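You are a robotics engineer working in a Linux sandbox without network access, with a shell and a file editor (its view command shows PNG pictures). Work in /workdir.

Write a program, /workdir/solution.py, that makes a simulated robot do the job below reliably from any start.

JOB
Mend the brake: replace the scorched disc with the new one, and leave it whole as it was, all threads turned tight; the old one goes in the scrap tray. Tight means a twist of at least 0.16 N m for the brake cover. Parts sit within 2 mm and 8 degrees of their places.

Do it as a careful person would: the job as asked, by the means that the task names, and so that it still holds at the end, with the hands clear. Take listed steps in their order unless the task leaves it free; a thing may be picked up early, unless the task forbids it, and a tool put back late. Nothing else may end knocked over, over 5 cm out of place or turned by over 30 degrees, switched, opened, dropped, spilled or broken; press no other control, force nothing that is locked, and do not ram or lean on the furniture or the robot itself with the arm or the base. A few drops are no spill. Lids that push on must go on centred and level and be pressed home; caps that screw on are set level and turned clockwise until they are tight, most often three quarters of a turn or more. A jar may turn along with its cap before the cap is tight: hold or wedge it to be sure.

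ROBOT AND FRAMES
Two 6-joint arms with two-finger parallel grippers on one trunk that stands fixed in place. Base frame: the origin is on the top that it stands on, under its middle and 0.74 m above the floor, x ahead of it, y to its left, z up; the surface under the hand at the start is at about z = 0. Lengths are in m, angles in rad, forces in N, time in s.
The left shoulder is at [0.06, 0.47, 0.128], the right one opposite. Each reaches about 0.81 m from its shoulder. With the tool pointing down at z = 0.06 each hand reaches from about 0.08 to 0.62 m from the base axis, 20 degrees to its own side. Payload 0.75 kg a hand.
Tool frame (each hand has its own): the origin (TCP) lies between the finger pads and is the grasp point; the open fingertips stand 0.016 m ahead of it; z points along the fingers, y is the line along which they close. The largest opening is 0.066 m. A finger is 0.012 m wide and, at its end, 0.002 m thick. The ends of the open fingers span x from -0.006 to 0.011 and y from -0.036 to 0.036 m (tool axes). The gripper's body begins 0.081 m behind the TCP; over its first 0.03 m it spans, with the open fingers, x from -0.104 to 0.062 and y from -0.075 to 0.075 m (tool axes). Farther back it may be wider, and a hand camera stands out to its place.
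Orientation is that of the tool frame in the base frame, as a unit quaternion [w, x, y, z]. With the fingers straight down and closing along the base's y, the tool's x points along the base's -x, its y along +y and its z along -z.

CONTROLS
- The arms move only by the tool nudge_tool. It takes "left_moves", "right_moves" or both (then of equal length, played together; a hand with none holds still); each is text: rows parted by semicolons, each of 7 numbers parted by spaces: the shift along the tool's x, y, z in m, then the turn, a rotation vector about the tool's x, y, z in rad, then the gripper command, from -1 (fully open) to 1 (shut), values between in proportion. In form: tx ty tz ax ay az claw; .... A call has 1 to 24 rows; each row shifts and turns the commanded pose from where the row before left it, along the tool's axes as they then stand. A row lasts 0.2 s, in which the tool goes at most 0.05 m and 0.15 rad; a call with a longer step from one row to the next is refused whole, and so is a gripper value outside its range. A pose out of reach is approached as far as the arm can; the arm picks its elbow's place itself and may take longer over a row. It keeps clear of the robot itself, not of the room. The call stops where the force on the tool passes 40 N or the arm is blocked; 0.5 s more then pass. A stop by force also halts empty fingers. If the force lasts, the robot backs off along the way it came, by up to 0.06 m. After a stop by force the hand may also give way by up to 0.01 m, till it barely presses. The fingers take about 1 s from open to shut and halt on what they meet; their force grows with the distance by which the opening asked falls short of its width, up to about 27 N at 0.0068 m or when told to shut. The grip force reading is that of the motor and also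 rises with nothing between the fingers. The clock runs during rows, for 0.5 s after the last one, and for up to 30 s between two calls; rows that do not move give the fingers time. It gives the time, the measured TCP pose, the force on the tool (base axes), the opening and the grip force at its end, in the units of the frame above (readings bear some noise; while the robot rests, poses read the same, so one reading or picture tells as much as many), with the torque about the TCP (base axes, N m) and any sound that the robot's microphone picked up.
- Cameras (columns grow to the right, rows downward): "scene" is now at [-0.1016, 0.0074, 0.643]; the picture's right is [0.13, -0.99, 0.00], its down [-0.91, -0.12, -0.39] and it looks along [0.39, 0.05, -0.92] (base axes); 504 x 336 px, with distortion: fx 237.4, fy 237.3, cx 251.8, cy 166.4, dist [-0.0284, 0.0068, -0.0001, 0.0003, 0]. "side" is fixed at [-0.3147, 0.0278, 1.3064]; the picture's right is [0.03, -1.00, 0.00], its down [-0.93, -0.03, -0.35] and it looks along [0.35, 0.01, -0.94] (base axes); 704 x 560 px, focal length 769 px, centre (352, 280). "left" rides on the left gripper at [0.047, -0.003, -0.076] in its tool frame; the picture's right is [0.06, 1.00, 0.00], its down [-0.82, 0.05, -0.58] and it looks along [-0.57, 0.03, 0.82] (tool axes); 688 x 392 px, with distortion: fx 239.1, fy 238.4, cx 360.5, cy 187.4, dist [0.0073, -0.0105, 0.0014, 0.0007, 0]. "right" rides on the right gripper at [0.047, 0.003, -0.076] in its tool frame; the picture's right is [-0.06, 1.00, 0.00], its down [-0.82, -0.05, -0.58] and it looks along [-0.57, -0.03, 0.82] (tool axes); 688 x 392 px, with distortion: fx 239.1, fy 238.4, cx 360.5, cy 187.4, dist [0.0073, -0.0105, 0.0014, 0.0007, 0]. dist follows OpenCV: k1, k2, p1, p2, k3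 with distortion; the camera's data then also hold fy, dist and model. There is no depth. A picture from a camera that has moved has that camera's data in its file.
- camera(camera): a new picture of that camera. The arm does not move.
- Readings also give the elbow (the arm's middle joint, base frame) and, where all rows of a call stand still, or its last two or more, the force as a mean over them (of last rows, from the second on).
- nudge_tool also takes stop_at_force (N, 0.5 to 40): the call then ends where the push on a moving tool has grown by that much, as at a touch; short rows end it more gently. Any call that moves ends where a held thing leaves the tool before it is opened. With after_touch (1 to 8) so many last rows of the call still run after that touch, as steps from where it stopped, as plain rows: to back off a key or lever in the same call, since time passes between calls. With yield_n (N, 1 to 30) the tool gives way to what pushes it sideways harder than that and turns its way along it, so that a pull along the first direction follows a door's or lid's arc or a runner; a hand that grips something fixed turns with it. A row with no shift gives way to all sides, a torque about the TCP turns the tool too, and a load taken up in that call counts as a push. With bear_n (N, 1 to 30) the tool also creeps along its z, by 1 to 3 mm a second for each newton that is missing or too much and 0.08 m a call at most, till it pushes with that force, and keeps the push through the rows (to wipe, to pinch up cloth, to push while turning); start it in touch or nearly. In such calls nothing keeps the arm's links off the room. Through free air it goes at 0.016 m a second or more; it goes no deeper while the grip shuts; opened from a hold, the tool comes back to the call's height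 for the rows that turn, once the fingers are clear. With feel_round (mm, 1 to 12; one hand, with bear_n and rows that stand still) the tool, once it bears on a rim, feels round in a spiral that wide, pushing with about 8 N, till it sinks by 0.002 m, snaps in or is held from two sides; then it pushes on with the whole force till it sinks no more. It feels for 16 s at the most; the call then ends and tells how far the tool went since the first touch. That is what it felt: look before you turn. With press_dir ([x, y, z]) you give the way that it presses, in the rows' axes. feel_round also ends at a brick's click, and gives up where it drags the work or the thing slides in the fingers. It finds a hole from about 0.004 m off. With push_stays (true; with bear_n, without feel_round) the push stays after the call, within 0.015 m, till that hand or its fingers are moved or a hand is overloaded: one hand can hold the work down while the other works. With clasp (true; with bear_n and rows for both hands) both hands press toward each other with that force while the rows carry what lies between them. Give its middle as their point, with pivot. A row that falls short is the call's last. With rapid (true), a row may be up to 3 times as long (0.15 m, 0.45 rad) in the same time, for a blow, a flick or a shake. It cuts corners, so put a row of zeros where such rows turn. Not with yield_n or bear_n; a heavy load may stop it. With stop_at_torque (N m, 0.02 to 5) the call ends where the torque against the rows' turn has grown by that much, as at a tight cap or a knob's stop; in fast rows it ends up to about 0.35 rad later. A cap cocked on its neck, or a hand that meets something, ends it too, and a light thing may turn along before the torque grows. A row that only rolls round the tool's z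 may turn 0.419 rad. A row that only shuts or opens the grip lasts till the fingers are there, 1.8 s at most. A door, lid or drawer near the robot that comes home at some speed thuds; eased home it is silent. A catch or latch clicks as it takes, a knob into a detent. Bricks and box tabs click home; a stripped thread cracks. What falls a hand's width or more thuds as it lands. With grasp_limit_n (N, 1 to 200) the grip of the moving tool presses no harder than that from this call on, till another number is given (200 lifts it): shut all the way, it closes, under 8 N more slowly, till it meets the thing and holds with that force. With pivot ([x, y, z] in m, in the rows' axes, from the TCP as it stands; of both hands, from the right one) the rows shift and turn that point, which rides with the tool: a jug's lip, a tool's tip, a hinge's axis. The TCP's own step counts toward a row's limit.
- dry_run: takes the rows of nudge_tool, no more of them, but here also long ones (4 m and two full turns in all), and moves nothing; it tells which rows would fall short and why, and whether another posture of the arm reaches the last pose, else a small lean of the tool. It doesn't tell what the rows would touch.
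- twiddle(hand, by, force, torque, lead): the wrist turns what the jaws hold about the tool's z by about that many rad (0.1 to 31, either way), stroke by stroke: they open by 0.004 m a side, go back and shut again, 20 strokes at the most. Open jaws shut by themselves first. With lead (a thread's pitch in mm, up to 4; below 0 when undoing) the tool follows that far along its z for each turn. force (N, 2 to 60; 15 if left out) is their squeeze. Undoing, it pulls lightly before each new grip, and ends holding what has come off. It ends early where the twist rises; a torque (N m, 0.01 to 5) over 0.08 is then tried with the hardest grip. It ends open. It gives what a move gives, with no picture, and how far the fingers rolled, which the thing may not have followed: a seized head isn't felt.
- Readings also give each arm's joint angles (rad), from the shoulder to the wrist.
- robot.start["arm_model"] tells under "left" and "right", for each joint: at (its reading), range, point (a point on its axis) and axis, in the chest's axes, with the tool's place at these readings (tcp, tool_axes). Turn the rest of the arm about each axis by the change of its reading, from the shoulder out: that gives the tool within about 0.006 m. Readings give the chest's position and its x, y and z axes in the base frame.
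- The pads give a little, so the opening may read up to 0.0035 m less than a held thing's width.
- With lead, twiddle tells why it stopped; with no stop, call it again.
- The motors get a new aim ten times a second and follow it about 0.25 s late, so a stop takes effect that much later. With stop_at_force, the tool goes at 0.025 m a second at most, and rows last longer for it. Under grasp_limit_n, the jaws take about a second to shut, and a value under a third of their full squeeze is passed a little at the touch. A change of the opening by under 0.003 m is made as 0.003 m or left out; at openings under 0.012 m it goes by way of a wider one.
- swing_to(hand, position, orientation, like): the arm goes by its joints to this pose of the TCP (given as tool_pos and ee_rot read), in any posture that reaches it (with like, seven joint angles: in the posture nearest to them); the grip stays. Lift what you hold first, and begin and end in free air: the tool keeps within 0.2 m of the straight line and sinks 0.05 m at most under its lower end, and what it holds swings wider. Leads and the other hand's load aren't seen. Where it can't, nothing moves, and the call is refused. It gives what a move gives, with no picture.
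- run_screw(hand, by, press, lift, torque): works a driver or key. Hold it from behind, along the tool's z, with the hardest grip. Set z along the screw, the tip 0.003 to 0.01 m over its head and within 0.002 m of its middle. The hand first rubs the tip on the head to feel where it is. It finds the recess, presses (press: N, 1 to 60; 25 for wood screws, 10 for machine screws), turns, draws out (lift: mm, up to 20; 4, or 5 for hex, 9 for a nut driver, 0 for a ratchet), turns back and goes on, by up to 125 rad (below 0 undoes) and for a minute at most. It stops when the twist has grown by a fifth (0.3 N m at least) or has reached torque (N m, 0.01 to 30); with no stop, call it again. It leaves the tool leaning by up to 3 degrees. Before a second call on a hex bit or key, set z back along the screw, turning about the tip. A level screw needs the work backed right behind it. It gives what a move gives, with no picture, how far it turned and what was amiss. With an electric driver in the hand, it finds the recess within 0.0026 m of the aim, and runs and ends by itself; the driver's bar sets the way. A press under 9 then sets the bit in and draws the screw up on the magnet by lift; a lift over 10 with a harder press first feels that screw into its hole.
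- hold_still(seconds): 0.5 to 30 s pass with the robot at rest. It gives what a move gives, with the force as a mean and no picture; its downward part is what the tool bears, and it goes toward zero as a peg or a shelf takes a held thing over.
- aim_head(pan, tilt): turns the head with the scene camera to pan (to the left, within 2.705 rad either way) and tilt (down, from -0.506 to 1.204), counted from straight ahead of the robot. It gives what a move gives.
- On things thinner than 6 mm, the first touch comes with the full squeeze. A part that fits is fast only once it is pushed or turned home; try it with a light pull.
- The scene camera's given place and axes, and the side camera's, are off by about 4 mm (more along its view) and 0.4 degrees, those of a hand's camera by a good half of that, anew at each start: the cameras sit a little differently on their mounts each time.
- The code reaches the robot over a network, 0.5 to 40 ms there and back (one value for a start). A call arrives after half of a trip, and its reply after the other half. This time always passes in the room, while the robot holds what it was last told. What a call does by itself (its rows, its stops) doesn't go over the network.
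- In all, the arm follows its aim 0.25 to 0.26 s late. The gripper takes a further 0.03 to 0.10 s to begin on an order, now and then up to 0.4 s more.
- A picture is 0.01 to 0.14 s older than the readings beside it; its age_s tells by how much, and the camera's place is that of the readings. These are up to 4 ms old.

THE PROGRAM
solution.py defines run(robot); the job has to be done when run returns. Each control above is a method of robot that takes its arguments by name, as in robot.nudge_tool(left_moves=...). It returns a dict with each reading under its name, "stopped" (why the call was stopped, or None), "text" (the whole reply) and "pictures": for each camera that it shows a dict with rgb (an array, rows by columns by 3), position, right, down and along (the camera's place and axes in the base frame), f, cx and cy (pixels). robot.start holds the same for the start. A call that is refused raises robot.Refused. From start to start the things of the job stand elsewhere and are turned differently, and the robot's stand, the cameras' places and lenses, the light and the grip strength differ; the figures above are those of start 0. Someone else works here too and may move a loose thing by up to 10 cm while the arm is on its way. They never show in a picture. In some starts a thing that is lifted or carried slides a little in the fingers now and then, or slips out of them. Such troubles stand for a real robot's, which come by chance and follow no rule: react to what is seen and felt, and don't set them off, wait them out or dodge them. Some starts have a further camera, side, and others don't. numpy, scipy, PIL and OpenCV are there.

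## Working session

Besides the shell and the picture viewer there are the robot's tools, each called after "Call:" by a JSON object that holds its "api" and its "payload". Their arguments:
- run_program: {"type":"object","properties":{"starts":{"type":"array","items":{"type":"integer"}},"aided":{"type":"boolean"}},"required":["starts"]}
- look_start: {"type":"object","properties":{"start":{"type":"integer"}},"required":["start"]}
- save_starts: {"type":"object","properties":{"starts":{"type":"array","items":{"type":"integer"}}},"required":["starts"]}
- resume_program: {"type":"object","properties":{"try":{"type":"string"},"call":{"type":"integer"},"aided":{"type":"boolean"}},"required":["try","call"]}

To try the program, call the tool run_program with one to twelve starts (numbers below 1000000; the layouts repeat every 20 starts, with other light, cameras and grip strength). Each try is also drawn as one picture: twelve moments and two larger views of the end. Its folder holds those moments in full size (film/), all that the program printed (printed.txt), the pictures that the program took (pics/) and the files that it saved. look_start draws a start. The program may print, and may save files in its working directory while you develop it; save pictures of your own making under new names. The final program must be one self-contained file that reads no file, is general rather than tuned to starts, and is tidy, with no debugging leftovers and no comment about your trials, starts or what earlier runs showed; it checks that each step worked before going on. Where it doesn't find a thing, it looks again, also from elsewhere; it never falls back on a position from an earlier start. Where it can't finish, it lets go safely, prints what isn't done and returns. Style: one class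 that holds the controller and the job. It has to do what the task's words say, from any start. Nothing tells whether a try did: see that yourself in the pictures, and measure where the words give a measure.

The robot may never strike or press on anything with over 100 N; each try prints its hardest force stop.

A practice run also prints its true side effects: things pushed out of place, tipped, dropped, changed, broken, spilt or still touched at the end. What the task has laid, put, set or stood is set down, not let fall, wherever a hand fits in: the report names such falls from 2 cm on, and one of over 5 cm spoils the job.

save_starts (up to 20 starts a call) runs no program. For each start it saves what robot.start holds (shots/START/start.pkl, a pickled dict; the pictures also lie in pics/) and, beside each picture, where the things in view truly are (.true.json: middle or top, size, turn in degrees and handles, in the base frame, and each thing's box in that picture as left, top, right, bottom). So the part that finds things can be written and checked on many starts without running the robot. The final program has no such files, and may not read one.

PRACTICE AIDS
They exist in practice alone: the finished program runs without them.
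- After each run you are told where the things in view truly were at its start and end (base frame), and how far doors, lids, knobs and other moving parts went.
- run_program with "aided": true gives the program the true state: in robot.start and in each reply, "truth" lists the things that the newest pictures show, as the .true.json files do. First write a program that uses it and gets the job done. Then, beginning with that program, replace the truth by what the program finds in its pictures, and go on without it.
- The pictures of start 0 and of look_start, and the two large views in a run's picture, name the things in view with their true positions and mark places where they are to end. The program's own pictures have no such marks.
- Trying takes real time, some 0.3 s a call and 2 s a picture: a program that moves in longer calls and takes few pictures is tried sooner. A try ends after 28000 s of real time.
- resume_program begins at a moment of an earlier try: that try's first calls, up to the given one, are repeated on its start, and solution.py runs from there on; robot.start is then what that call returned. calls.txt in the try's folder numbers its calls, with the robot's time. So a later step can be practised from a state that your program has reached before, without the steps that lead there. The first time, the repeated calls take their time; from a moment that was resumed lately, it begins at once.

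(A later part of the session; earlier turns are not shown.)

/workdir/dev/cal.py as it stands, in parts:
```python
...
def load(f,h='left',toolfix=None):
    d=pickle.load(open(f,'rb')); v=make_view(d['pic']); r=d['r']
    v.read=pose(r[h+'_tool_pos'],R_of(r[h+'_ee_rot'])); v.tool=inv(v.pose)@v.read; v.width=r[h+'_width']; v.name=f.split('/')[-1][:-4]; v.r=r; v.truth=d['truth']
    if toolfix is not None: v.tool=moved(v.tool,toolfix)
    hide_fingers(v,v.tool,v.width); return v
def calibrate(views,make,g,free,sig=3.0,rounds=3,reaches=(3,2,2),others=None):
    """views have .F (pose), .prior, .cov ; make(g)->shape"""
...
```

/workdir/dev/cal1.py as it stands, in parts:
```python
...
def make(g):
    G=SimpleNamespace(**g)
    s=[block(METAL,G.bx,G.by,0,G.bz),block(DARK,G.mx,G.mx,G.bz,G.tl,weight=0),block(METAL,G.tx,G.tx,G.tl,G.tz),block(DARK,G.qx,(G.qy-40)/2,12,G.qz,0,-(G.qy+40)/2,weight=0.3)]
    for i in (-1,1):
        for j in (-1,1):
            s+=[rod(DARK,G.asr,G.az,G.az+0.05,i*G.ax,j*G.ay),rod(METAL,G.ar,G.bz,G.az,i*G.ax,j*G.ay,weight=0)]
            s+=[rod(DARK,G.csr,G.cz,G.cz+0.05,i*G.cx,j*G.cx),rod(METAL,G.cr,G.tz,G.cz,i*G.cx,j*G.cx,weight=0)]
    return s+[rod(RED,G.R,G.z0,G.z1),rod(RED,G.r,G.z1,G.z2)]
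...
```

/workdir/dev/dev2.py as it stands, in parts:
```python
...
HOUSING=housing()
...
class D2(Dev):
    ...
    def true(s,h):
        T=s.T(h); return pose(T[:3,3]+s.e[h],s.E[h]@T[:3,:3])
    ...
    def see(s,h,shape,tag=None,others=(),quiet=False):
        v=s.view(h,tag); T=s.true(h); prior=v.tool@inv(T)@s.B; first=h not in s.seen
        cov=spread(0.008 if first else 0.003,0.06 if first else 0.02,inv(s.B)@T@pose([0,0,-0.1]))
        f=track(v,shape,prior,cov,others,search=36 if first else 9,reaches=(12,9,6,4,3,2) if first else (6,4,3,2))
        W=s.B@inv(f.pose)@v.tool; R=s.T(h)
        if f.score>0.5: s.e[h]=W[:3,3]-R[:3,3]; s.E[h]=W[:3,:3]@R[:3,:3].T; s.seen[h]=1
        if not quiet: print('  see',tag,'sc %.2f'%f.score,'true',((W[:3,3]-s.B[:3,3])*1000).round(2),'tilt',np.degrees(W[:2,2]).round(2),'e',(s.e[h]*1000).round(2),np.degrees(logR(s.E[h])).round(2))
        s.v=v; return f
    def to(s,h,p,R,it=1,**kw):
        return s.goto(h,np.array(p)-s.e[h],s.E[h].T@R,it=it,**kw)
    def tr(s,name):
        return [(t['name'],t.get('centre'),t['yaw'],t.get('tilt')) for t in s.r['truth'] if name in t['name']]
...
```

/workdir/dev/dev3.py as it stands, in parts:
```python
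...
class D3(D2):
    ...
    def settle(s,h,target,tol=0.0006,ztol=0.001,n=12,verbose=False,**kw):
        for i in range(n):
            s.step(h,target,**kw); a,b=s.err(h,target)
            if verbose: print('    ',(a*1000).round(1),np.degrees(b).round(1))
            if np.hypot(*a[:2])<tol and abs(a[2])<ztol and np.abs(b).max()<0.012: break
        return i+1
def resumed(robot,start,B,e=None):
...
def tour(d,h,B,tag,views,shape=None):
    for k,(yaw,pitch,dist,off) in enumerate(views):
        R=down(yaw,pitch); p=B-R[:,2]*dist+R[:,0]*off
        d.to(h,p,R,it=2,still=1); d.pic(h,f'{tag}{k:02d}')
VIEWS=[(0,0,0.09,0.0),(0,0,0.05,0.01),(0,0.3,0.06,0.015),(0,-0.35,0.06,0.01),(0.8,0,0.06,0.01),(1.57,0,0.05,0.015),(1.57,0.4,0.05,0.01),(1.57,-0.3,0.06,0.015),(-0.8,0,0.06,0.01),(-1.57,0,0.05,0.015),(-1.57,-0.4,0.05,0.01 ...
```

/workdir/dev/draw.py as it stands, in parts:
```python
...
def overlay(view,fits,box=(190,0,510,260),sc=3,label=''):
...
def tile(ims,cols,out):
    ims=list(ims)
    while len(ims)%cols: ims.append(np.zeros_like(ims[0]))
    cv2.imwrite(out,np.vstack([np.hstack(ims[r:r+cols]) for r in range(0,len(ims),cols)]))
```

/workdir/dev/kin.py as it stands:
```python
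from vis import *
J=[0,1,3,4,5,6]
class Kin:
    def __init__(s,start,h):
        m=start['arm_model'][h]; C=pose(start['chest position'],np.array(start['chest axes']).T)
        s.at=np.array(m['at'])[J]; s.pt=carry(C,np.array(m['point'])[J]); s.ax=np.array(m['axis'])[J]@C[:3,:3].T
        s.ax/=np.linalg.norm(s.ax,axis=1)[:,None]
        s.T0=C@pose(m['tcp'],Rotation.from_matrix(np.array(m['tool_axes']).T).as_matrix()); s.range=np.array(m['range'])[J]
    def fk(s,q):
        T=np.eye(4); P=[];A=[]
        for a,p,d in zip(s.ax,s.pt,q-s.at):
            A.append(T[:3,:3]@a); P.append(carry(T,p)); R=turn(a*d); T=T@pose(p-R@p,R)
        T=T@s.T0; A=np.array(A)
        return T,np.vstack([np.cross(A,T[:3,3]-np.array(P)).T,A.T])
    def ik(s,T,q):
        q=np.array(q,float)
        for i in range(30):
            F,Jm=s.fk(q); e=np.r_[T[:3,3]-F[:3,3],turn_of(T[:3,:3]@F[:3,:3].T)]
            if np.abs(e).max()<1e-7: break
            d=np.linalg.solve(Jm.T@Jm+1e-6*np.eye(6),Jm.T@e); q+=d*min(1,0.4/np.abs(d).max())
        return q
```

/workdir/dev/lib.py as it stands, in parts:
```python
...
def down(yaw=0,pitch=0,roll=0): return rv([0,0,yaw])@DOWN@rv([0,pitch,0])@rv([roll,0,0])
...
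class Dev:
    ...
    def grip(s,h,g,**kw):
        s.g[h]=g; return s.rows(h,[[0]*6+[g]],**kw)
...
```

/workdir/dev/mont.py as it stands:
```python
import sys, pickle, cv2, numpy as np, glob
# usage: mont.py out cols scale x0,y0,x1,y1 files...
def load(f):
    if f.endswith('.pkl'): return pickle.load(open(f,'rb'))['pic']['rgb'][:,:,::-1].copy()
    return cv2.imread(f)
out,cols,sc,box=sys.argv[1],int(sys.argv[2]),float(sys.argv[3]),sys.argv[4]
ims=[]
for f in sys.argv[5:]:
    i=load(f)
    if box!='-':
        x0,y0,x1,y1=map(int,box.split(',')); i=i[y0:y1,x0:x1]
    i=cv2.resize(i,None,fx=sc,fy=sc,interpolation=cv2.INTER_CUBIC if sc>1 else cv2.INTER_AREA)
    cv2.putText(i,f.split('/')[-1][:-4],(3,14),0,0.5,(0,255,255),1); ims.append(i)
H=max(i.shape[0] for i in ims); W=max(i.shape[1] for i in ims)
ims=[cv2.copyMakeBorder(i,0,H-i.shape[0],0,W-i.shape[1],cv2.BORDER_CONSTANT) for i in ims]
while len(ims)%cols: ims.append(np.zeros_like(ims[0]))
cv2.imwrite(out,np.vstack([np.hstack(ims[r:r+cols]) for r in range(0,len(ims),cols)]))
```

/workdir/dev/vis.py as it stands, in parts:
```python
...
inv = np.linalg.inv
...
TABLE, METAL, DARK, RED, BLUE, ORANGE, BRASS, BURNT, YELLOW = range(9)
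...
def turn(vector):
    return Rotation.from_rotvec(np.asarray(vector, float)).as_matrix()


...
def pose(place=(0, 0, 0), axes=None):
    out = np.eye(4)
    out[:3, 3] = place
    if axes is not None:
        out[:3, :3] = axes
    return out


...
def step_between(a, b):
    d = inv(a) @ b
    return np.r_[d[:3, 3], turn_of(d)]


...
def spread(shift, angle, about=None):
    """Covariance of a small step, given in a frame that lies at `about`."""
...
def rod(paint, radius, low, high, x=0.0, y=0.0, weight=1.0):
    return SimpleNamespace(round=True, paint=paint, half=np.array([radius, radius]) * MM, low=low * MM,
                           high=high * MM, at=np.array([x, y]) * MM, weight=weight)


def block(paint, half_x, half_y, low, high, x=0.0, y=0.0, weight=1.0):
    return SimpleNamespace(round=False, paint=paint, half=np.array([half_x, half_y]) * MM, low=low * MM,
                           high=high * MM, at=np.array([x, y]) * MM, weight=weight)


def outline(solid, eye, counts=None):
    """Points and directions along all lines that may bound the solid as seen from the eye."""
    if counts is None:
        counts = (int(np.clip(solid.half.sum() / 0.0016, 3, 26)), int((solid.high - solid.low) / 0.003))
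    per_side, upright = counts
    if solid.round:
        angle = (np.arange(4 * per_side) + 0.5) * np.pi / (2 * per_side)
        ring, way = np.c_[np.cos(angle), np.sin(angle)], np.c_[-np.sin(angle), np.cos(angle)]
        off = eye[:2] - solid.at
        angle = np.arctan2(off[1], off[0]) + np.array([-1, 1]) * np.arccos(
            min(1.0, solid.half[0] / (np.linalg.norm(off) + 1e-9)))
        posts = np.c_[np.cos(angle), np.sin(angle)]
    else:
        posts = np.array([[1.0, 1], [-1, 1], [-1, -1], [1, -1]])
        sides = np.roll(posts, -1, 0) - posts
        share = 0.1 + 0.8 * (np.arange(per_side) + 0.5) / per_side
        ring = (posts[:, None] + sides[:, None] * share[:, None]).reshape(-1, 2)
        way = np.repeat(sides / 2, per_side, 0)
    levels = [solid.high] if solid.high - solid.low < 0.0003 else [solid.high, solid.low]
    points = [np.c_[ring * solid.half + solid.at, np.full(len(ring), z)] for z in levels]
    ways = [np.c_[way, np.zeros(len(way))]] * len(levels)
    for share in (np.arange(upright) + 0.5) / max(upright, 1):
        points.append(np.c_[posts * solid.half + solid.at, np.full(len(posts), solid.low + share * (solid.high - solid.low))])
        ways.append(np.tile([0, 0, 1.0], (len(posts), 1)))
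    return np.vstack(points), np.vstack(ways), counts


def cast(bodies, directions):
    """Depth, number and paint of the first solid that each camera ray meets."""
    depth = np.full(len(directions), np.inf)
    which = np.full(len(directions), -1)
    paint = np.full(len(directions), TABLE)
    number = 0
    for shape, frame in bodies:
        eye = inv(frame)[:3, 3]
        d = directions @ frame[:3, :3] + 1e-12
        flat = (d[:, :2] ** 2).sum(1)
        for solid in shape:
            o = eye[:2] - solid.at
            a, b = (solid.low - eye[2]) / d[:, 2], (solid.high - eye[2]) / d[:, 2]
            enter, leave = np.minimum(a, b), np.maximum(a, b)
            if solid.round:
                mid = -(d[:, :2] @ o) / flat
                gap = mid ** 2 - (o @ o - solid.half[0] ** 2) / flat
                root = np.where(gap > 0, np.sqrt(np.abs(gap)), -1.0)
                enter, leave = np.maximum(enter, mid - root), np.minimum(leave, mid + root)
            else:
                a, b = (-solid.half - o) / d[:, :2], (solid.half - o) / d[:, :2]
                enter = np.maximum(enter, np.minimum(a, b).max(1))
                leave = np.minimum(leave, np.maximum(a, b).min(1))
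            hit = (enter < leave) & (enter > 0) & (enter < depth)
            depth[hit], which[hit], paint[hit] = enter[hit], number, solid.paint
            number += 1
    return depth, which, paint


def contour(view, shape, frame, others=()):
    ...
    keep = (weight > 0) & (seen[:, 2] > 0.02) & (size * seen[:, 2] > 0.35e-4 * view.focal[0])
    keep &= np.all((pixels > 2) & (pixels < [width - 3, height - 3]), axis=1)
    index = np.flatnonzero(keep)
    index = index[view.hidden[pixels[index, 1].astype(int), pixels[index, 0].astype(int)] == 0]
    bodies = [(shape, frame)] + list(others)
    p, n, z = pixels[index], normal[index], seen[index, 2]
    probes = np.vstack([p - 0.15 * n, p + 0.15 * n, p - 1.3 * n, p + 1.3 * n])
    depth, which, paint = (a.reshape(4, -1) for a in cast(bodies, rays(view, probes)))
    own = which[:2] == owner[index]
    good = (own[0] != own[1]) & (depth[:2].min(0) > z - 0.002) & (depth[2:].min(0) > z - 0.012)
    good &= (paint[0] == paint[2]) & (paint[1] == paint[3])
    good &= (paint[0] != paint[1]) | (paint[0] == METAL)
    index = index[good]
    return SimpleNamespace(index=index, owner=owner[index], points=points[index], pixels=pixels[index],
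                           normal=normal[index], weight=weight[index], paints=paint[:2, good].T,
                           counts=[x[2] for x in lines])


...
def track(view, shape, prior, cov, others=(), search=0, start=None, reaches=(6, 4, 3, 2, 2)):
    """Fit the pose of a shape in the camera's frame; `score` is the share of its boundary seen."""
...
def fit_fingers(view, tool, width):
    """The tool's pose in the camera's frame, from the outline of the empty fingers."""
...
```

View /workdir/v/a.png

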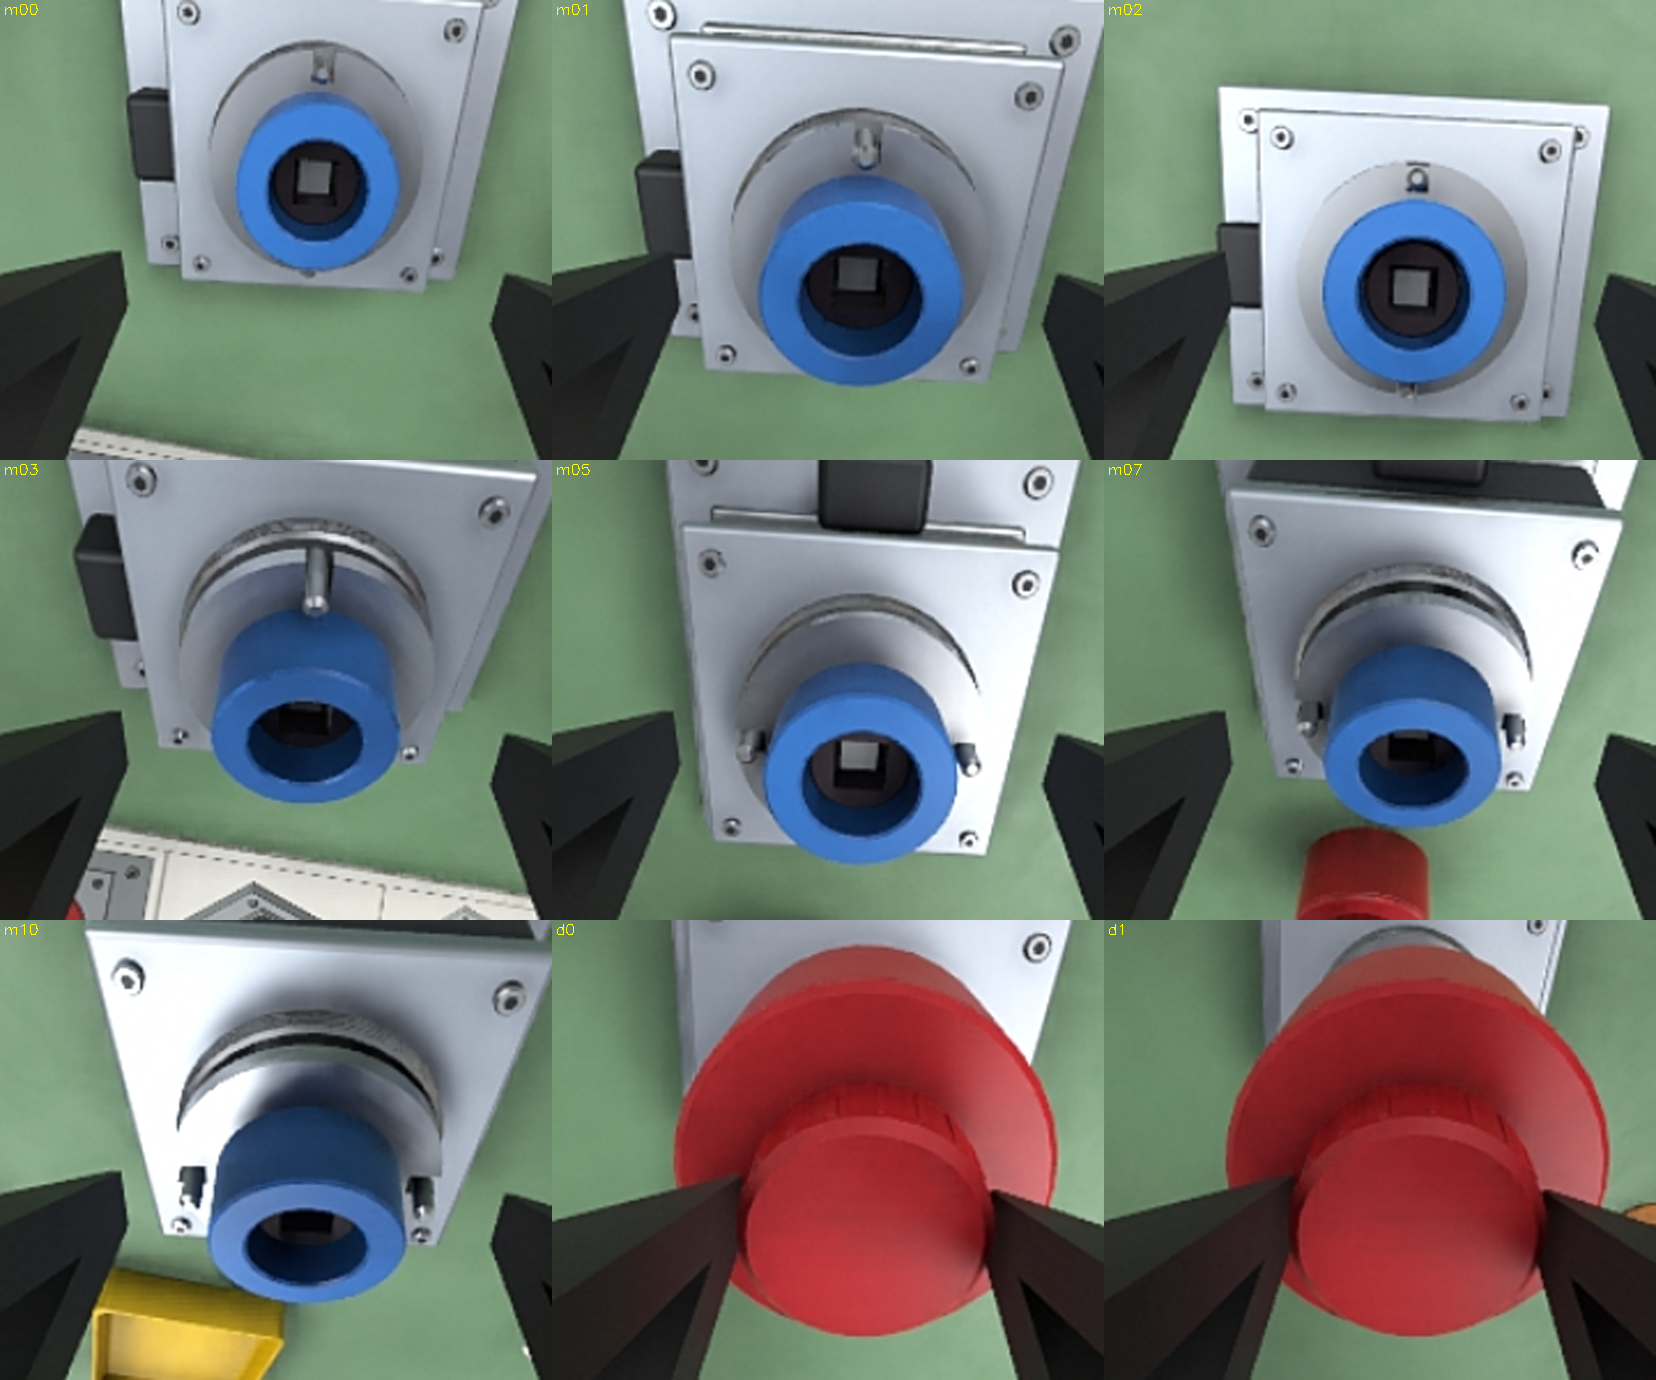

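```bash
cd /workdir; tail -1 runs/009_start0/calls.txt; cat > solution.py <<'EOF'
import sys; sys.path.insert(0,'/workdir/dev')
from dev3 import *
def run(robot):
    d=resumed(robot,0,pose([0.205,0.07,0])); h='left'; B=d.B[:3,3]
    OPEN=HOUSING+[rod(METAL,33,54,69,weight=0),rod(BLUE,23,69,93,weight=0)]
    d.to(h,B+[0,0,0.14],down(),it=2); d.see(h,OPEN)
    d.settle(h,pose(B+[0,0,0.115],down())); d.see(h,OPEN)
    d.settle(h,pose(B+[0,0,0.092],down())); d.see(h,OPEN,'g0')
    d.grip(h,1); d.st(h); d.see(h,OPEN,'g1'); print(d.tr('magnet'))
    for k,z in enumerate((0.1,0.11,0.125,0.15)):
        d.settle(h,pose(B+[0,0,z],down()),n=2); d.st(h); d.see(h,OPEN,f'g{k+2}'); print(d.tr('magnet'))
    P=np.array([0.30,0.19,0])
    d.to(h,P+[0,0,0.15],down()); d.settle(h,pose(P+[0,0,0.04],down()),n=3); d.pic(h,'g6'); print(d.tr('magnet'))
    for i in range(8):
        d.rel(h,[0,0,0.003],still=2); print(d.true(h)[2,3],d.tr('magnet'),d.r['left_mean force'])
        if d.r['left_mean force'][2]>9: break
    d.grip(h,-1); d.rel(h,[0,0,-0.04]); d.pic(h,'g7'); print(d.tr('magnet'))
    tour(d,h,P+[0,0,0.02],'p',[(0,0,0.06,0.01),(0,0.3,0.05,0.01),(0.8,0,0.05,0.01),(-0.8,0,0.05,0.01),(-1.5,0,0.05,0.01),(0,-0.3,0.06,0.01)])
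    d.rel(h,[0,0,-0.08])
    tour(d,h,B+[0,0,0.07],'s',VIEWS)
    d.to(h,B+[0,0,0.14],down(),it=2)
    OPEN=HOUSING+[rod(METAL,33,54,61,weight=0),rod(BURNT,23,61,65,weight=0),rod(BURNT,12,65,82,weight=0)]
    d.settle(h,pose(B+[0,0,0.11],down())); d.see(h,OPEN)
    d.settle(h,pose(B+[0,0,0.084],down())); d.see(h,OPEN,'h0')
    d.grip(h,1); d.st(h); d.see(h,OPEN,'h1'); print(d.tr('scorch'))
    for k,z in enumerate((0.092,0.102,0.115,0.14)):
        d.settle(h,pose(B+[0,0,z],down()),n=2); d.st(h); d.see(h,OPEN,f'h{k+2}'); print(d.tr('scorch'))
    P=np.array([0.13,0.24,0])
    d.to(h,P+[0,0,0.15],down()); d.settle(h,pose(P+[0,0,0.034],down()),n=3); d.pic(h,'h6'); print(d.tr('scorch'))
    for i in range(8):
        d.rel(h,[0,0,0.003],still=2); print(d.true(h)[2,3],d.tr('scorch'),d.r['left_mean force'])
        if d.r['left_mean force'][2]>9: break
    d.grip(h,-1); d.rel(h,[0,0,-0.04]); d.pic(h,'h7'); d.rel(h,[0,0,-0.09]); d.pic('scene','sc')
    tour(d,h,B+[0,0,0.065],'e',VIEWS)
    d.to(h,[0.1,0.2,0.15],down(0.5))
    tour(d,h,np.array([0.059,0.17,0.01]),'n',[(0,0,0.06,0.01),(0,0,0.04,0.0),(0,0.3,0.04,0.01),(-0.8,0,0.04,0.01),(-1.5,0,0.04,0.01),(-1.5,-0.3,0.04,0.01),(-1.5,0.3,0.04,0.01),(0.6,0,0.04,0.01)])
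EOF
```

```text
257 230.6 s camera
```

Call:
{"api": "resume_program", "payload": {"try": "runs/009_start0", "call": 257, "aided": true}}

```text
start 0: the program ran to its end; ended at 430 s after 221 calls; force stops 0; side effects: none; picture: runs/010_start0/film.png
truly, at the start (base frame, m): disc middle [0.059, 0.17, 0.011], turned 77.0 degrees; brake cover middle [0.205, 0.07, 0.086], turned -90.0 degrees; brake tray top [0.136, -0.147, 0.004], turned -105.0 degrees; brake leaflet middle [0.486, 0.053, 0.133], turned -101.0 degrees; scrap tray middle [0.136, -0.147, 0.014], turned -105.0 degrees
truly, at the end (base frame, m): disc middle [0.059, 0.17, 0.011], turned 77.0 degrees; brake magnet middle [0.299, 0.184, 0.014], turned -90.0 degrees; brake cover middle [0.22, 0.242, 0.032], turned 45.0 degrees; scorched disc middle [0.132, 0.248, 0.011], turned -90.0 degrees; brake tray top [0.136, -0.147, 0.004], turned -105.0 degrees; scrap tray middle [0.136, -0.147, 0.014], turned -105.0 degrees; brake leaflet middle [0.486, 0.053, 0.133], turned -101.0 degrees
6914 [('brake magnet', [0.299, 0.184, 0.017], -90.0, 1)] [0.82, 0.0, -0.21]
0.028808852789656916 [('brake magnet', [0.299, 0.184, 0.015], -90.0, 2)] [0.67, -0.5, 2.24]
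0.028508852789656914 [('brake magnet', [0.299, 0.184, 0.015], -90.0, 1)] [0.08, 0.45, 6.73]
[('brake magnet', [0.299, 0.184, 0.014], -90.0, 0)]
  see None sc 0.89 true [  0.02   0.3  108.76] tilt [-0.12 -0.01] e [ 7.82  8.8  -1.84] [ 3.2   0.68 -1.43]
  see h0 sc 0.88 true [-0.52 -0.66 83.55] tilt [-0.1  -0.23] e [ 7.58  8.74 -1.95] [ 3.21  0.67 -1.54]
 left t 347.4 p [197.2  60.6  85.5] rot [-3.3 -0.7  1.4] F [-0.4, 2.1, 1.2] M [-0.04, -0.04, -0.05] w 0.0237 gf 27.2
  see h1 sc 0.84 true [-0.13 -0.77 83.38] tilt [-0.13 -0.07] e [ 7.67  8.63 -2.12] [ 3.25  0.81 -1.55]
[('scorched disc', [0.205, 0.07, 0.072], -90.0, 0)]
 left t 348.2 p [197.3  61.4  94.5] rot [-3.2 -0.7  1.3] F [0.6, -2.1, -5.0] M [-0.15, -0.03, 0.05] w 0.0237 gf 27.2
  see h2 sc 0.87 true [-0.2   0.04 92.52] tilt [-0.04  0.06] e [ 7.5   8.64 -1.98] [ 3.27  0.72 -1.59]
[('scorched disc', [0.205, 0.07, 0.081], -90.0, 0)]
 left t 349.0 p [197.6  61.2 103.7] rot [-3.  -0.6  1.3] F [0.0, 0.4, -3.6] M [-0.04, -0.02, -0.08] w 0.0237 gf 27.5
  see h3 sc 0.91 true [ -0.07  -0.14 101.92] tilt [-0.17  0.21] e [ 7.33  8.66 -1.78] [ 3.18  0.74 -1.52]
[('scorched disc', [0.205, 0.07, 0.09], -90.0, 0)]
 left t 350.6 p [197.1  61.1 118.2] rot [-3.  -0.6  1.9] F [-1.3, 6.6, -2.1] M [-0.03, -0.08, -0.03] w 0.0237 gf 27.4
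  see h4 sc 0.89 true [ -0.36  -0.18 116.48] tilt [-0.31  0.17] e [ 7.54  8.72 -1.72] [ 3.15  0.89 -1.48]
[('scorched disc', [0.204, 0.07, 0.104], -89.0, 0)]
 left t 352.3 p [197.   61.  141.4] rot [-3.2 -0.8  1.4] F [-0.4, 1.1, 0.4] M [-0.05, -0.04, 0.07] w 0.0237 gf 27.3
  see h5 sc 0.90 true [ -0.19  -0.19 140.02] tilt [0.01 0.03] e [ 7.81  8.81 -1.38] [ 3.24  0.79 -1.41]
[('scorched disc', [0.204, 0.07, 0.128], -90.0, 0)]
[('scorched disc', [0.131, 0.24, 0.022], -90.0, 0)]
0.031315963402656626 [('scorched disc', [0.131, 0.239, 0.019], -90.0, 0)] [-0.4, 3.67, -0.35]
0.029815963402656624 [('scorched disc', [0.131, 0.237, 0.018], -90.0, 0)] [0.01, 1.95, 0.43]
0.027315963402656625 [('scorched disc', [0.132, 0.236, 0.015], -90.0, 0)] [-0.25, 1.62, 0.9]
0.025315963402656627 [('scorched disc', [0.132, 0.234, 0.014], -90.0, 1)] [0.03, 0.8, 1.24]
0.022615963402656626 [('scorched disc', [0.133, 0.233, 0.011], -90.0, 1)] [1.13, 0.47, 2.45]
0.022115963402656626 [('scorched disc', [0.133, 0.232, 0.011], -90.0, 0)] [0.24, 4.27, 15.68]
```

```bash
cd /workdir; cat $(ls -d runs/*/ | tail -1)printed.txt | sed "s/left t //; s/'brake cover', //; s/ gf.*//" | head -22; python3 dev/mont.py v/a.png 4 1.75 230,20,470,220 runs/010_start0/{g1,g3,g4,g5,g6,g7,p01,p02,s01,s03,s05,h1,h3,h4,h5,h7,e01,e03,e07,e10}.pkl
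```

```text
True
  see None sc 0.92 true [  0.9   -1.01 138.71] tilt [ 0.03 -0.1 ] e [ 7.5   8.89 -1.69] [ 3.22  0.76 -1.44]
  see None sc 0.91 true [  0.37  -0.48 115.69] tilt [-0.03 -0.17] e [ 7.67  8.92 -1.61] [ 3.16  0.83 -1.51]
  see g0 sc 0.91 true [-0.49  0.39 92.06] tilt [0.07 0.14] e [ 7.61  8.99 -1.74] [ 3.11  0.63 -1.53]
 251.2 p [196.9  60.4  95.2] rot [-3.2 -0.7  1.7] F [-2.1, 4.5, -0.6] M [0.04, 0.05, 0.0] w 0.0435
  see g1 sc 0.89 true [-0.43 -0.72 93.24] tilt [ 0.02 -0.01] e [ 7.67  8.88 -1.96] [ 3.2   0.67 -1.64]
[('brake magnet', [0.205, 0.07, 0.079], -90.0, 0)]
 252.8 p [196.4  61.3 101.3] rot [-3.  -0.5  1.7] F [0.1, -3.4, -7.1] M [-0.19, -0.05, -0.13] w 0.0435
  see g2 sc 0.91 true [-1.08  0.21 99.4 ] tilt [-0.31  0.17] e [ 7.52  8.91 -1.9 ] [ 3.14  0.77 -1.5 ]
[('brake magnet', [0.204, 0.07, 0.085], -90.0, 0)]
 254.3 p [197.9  61.5 113. ] rot [-3.2 -0.8  1.7] F [-1.6, 5.1, -4.4] M [0.06, 0.06, 0.08] w 0.0435
  see g3 sc 0.85 true [  0.42   0.61 111.3 ] tilt [-0.01 -0.03] e [ 7.52  9.11 -1.7 ] [ 3.18  0.81 -1.58]
[('brake magnet', [0.206, 0.071, 0.097], -90.0, 0)]
 255.8 p [198.1  60.8 128.7] rot [-3.4 -0.9  1.7] F [2.3, -7.2, -2.1] M [0.05, -0.02, -0.06] w 0.0435
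  see g4 sc 0.87 true [  0.77  -0.31 127.18] tilt [ 0.1 -0.3] e [ 7.67  8.89 -1.52] [ 3.14  0.82 -1.5 ]
[('brake magnet', [0.206, 0.07, 0.113], -90.0, 0)]
 257.5 p [197.6  60.4 154.6] rot [-3.4 -0.9  1.6] F [-0.6, 0.1, -0.7] M [0.01, 0.1, 0.05] w 0.0435
  see g5 sc 0.79 true [  0.12  -0.89 153.21] tilt [ 0.07 -0.26] e [ 7.52  8.71 -1.39] [ 3.18  0.84 -1.44]
[('brake magnet', [0.205, 0.069, 0.139], -90.0, 0)]
[('brake magnet', [0.298, 0.189, 0.026], -90.0, 1)]
0.040008852789656914 [('brake magnet', [0.298, 0.188, 0.026], -90.0, 1)] [2.23, -1.54, -3.46]
0.039808852789656915 [('brake magnet', [0.299, 0.186, 0.026], -90.0, 1)] [2.05, -1.54, -2.3]
```

View /workdir/v/a.png

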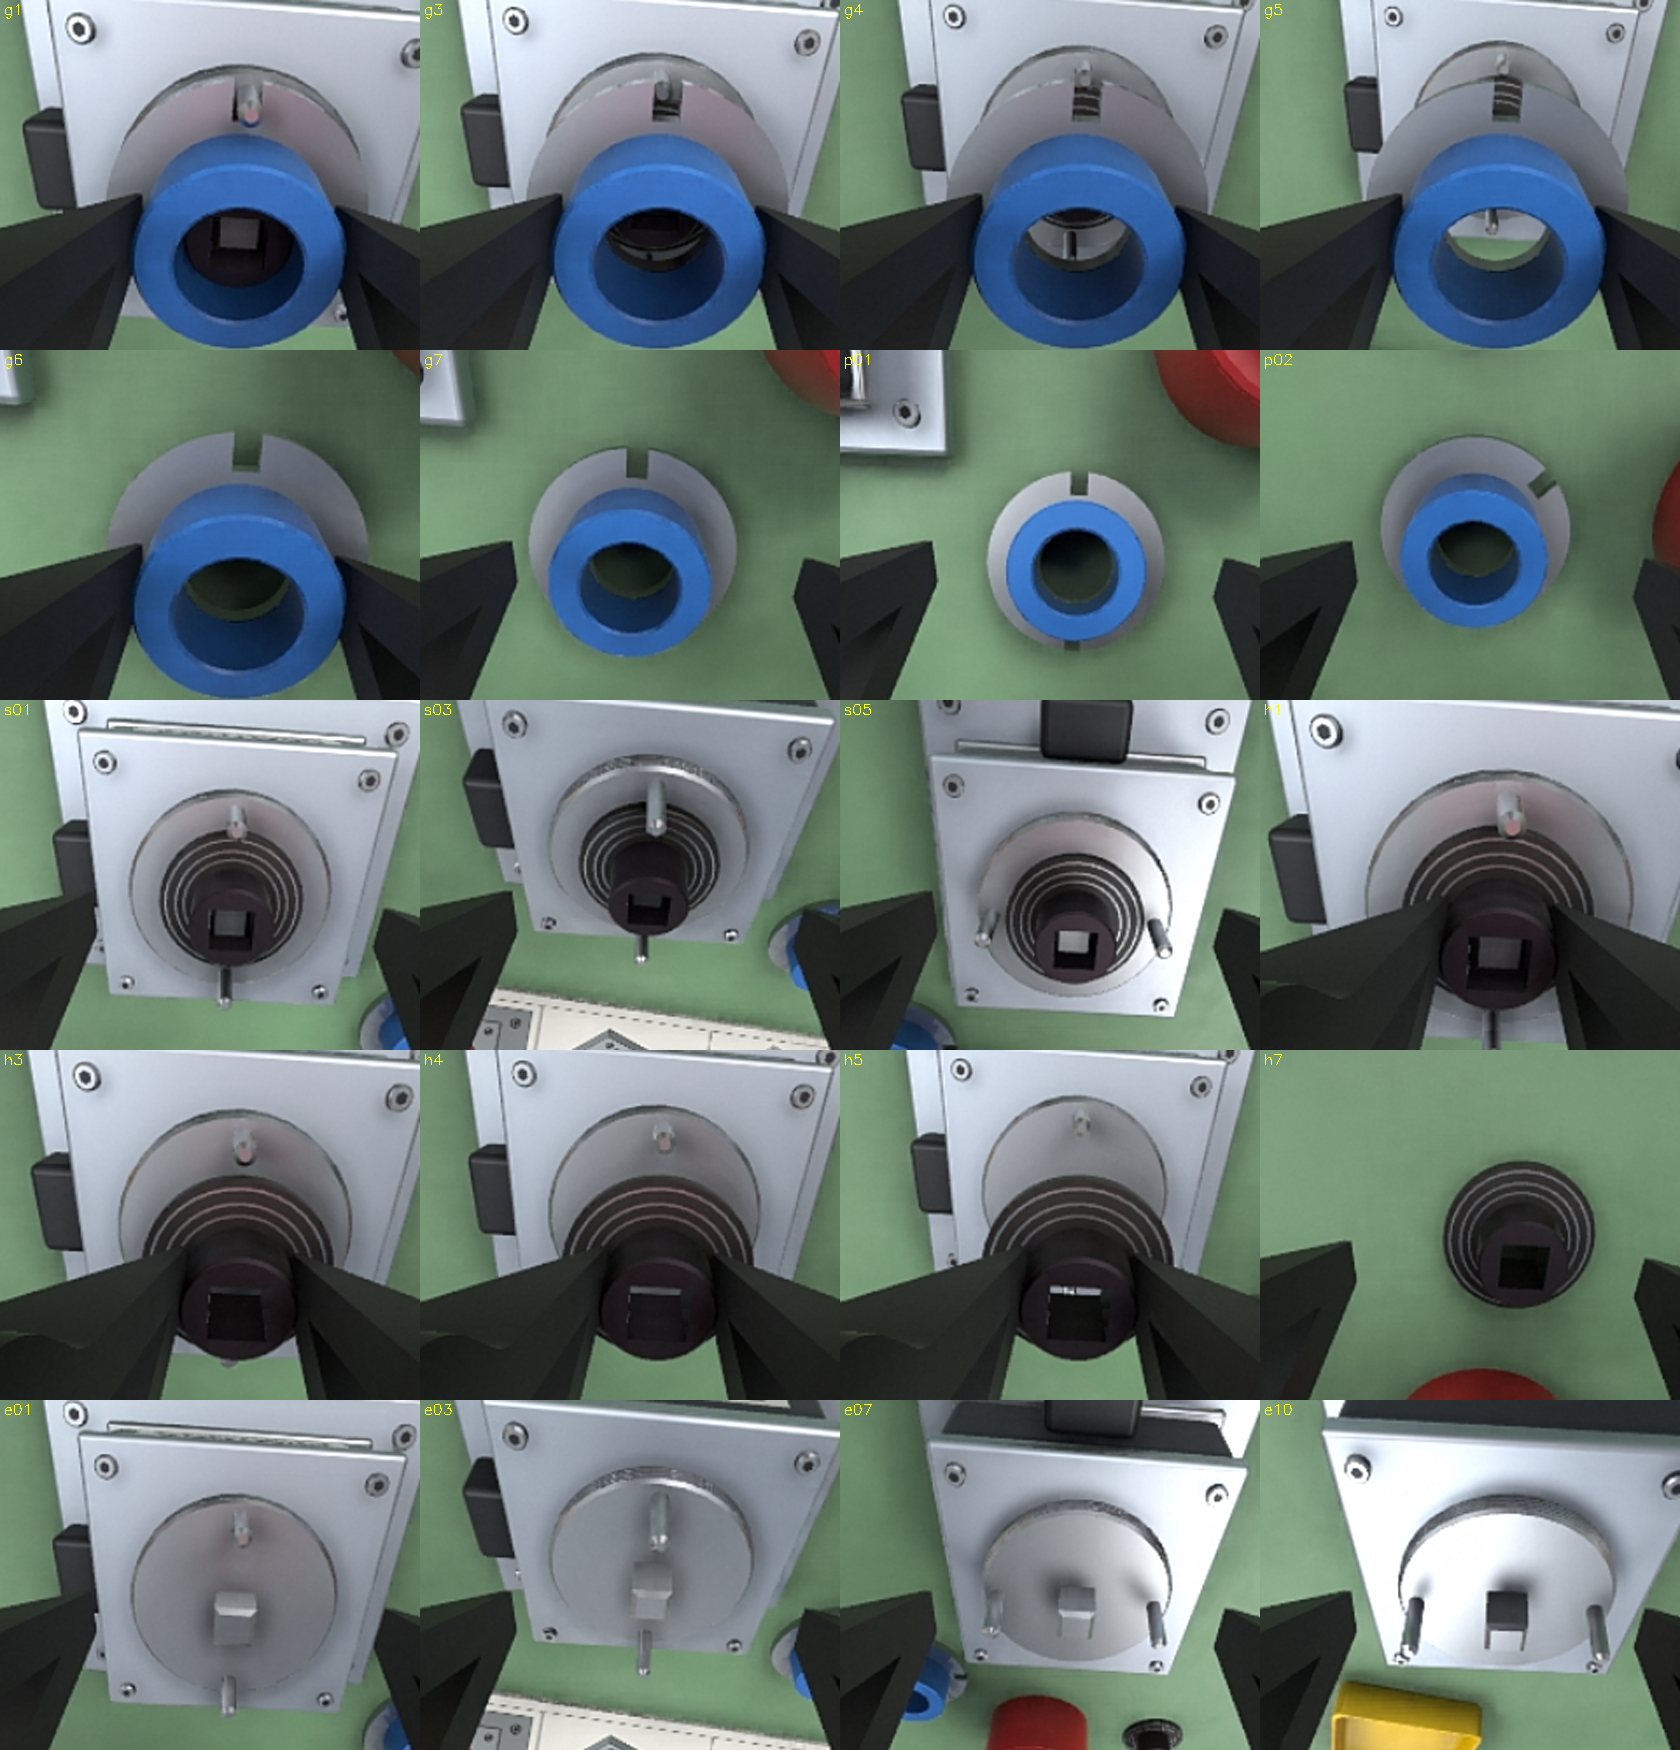

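```bash
cd /workdir; python3 - <<'EOF'
import re
s=open('dev/vis.py').read()
s=s.replace('''def block(paint, half_x, half_y, low, high, x=0.0, y=0.0, weight=1.0):''','''def notch(half_x, half_y, low, high, x):
    """A cut through the first solid of a shape."""
    return block(None, half_x, half_y, low, high, x)


def block(paint, half_x, half_y, low, high, x=0.0, y=0.0, weight=1.0):''')
s=s.replace('''        for solid in shape:
            o = eye[:2] - solid.at
''','''        cuts = [solid for solid in shape if solid.paint is None]
        for solid in shape[:len(shape) - len(cuts)]:
            o = eye[:2] - solid.at
''')
s=s.replace('''            depth[hit], which[hit]''','''            for cut in cuts if solid is shape[0] else ():
                ends = eye[:2] + np.stack([enter, leave])[..., None] * d[:, :2]
                hit &= np.any(np.abs(ends - cut.at) > cut.half, axis=(0, 2))
            depth[hit], which[hit]''')
s=s.replace('''    own = which[:2] == owner[index]
''','''    own = which[:2] == np.array([0 if solid.paint is None else i for i, solid in enumerate(shape)])[owner[index]]
''')
s=s.replace("int(np.clip(solid.half.sum() / 0.0016, 3, 26))","int(np.clip(solid.half.sum() / 0.0016, 3 if solid.round else 6, 26))")
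open('dev/vis.py','w').write(s)
EOF
cat > dev/cal2.py <<'EOF'
from cal import *
v=load('runs/003_start0/v00.pkl'); v.hidden[:]=0
F,sc=fit_fingers(v,v.tool,v.width); fix=step_between(v.tool,F)
e=np.array([7.5,8.8,-1.5])*1e-3; E=turn(np.radians([3.1,0.7,-1.4]))
def views(pat,B,make,g,search=12,others=None):
    V=[load(f,toolfix=fix) for p in pat for f in sorted(glob.glob(p))]
    for v in V:
        T=pose(v.read[:3,3]+e,E@v.read[:3,:3]); v.prior=v.tool@inv(T)@B; v.cov=spread(0.004,0.02,inv(B)@T)
        v.F=track(v,make(g),v.prior,v.cov,search=search,reaches=(9,6,4,3)).pose
    return V
def house(G):
    s=[block(METAL,60,70,0,G.bz),block(DARK,44,44,G.bz,G.tl,weight=0),block(METAL,G.tx,G.tx,G.tl,54,weight=0.2),block(DARK,G.qx,(G.qy-40)/2,12,G.qz,0,-(G.qy+40)/2,weight=0.3)]
    for i in (-1,1):
        for j in (-1,1):
            s+=[rod(DARK,1.5,G.az,G.az+0.05,i*G.ax,j*G.ay),rod(METAL,3.8,G.bz,G.az,i*G.ax,j*G.ay,weight=0)]
            s+=[rod(DARK,1.1,G.cz,G.cz+0.05,i*G.cx,j*G.cx),rod(METAL,3.2,54,G.cz,i*G.cx,j*G.cx,weight=0)]
    return s
g=dict(bz=8,tx=46,tl=47.3,ax=48.5,ay=58.5,az=12,cx=38.3,cz=57,qx=13.5,qy=63,qz=41,nr=33.5,nz=61,px=27,pr=2.5,pz=82,sh=6,sz=73)
def core(G): return [rod(METAL,G.nr,54,G.nz,weight=0.5),rod(METAL,G.pr,G.nz,G.pz,G.px,0,weight=0.5),rod(METAL,G.pr,G.nz,G.pz,-G.px,0,weight=0.5),block(METAL,G.sh,G.sh,G.nz,G.sz,weight=0.5)]
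def mk(g): G=SimpleNamespace(**g); return house(G)+core(G)
B=pose([0.205,0.07,0])
if __name__=='__main__':
    V=views(['runs/010_start0/e*.pkl'],B,mk,g)
    g=calibrate(V,mk,g,list(g),reaches=(4,3),rounds=4); g=calibrate(V,mk,g,list(g),rounds=3)
    ims=[overlay(V[k],[V[k].fit],sc=2.3,box=(230,20,470,220),label=V[k].name) for k in (1,3,10)]
    def mm(g): G=SimpleNamespace(**g); return [rod(METAL,32,0,G.fz),rod(BLUE,G.r,G.fz,G.z),rod(DARK,G.ri,G.zi,G.zi+0.05,weight=0.5),notch(6,G.nw,0,G.fz,G.nx+6),notch(6,G.nw,0,G.fz,-G.nx-6)]
    g2=dict(fz=4,r=22,z=27.5,ri=14,zi=28,nw=3.5,nx=24)
    V=views(['runs/010_start0/p0*.pkl','runs/010_start0/g7.pkl'],pose([0.299,0.184,0]),mm,g2,20)
    fr=[k for k in g2 if k not in('zi',)]
    g2=calibrate(V,mm,g2,fr,reaches=(4,3),rounds=4); g2=calibrate(V,mm,g2,fr,rounds=3)
    ims+=[overlay(V[k],[V[k].fit],sc=2.3,box=(230,20,470,220),label=V[k].name) for k in (0,2,6)]
    def md(g): G=SimpleNamespace(**g); return [rod(ORANGE,23,0,G.fz),rod(BRASS,G.r,G.fz,G.z),block(DARK,G.h,G.h,21,21.05)]
    g3=dict(fz=4,r=12,z=20.8,h=6.5)
    V=views(['runs/010_start0/n0*.pkl'],pose([0.059,0.17,0],turn([0,0,np.radians(77)])),md,g3,20)
    g3=calibrate(V,md,g3,list(g3),reaches=(4,3),rounds=4); g3=calibrate(V,md,g3,list(g3),rounds=3)
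    ims+=[overlay(V[k],[V[k].fit] if k<3 else [],sc=3.45,box=(270,60,430,193),label=V[k].name) for k in (0,1,2,3,5,6)]
    ims=[cv2.resize(i,(552,460)) for i in ims]
    tile(ims,3,'v/a.png')
EOF
python3 dev/cal2.py
```

```text
bz=8.97(0.23) tx=45.39(0.08) tl=46.20(0.31) ax=48.22(0.07) ay=58.31(0.07) az=12.99(0.23) cx=38.27(0.06) cz=56.87(0.13) qx=13.82(0.09) qy=63.22(0.13) qz=39.94(0.33) nr=33.36(0.06) nz=60.12(0.16) px=27.71(0.07) pr=2.32(0.04) pz=80.20(0.22) sh=6.02(0.05) sz=72.32(0.27)
score [0.89 0.83 0.87 0.5  0.85 0.87 0.93 0.84 0.92 0.87 0.85 0.9 ] rms 0.472
bz=8.69(0.22) tx=45.22(0.08) tl=45.74(0.27) ax=48.23(0.07) ay=58.30(0.07) az=12.78(0.22) cx=38.23(0.05) cz=56.86(0.12) qx=13.83(0.09) qy=63.16(0.12) qz=39.76(0.30) nr=33.36(0.05) nz=59.99(0.16) px=27.70(0.06) pr=2.37(0.04) pz=79.87(0.19) sh=6.02(0.05) sz=72.41(0.31)
score [0.91 0.86 0.9  0.74 0.85 0.88 0.94 0.85 0.92 0.88 0.86 0.94] rms 0.416
fz=6.73(0.21) r=21.95(0.04) z=27.65(0.14) ri=13.62(0.04) nw=3.13(0.20) nx=22.26(0.99)
score [0.91 0.98 0.94 0.89 0.84 0.82 0.89] rms 0.449
fz=7.18(0.20) r=21.92(0.04) z=28.10(0.13) ri=13.59(0.04) nw=3.06(0.20) nx=22.26(3.00)
score [0.89 0.98 0.89 0.86 0.8  0.82 0.89] rms 0.363
fz=3.19(0.28) r=12.66(0.04) z=19.79(0.16) h=6.29(0.03)
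score [0.83 0.81 0.9  0.84 0.81 0.75 0.94 0.8 ] rms 0.242
fz=3.17(0.27) r=12.67(0.04) z=19.79(0.16) h=6.28(0.03)
score [0.82 0.81 0.9  0.84 0.81 0.75 0.94 0.8 ] rms 0.221
```

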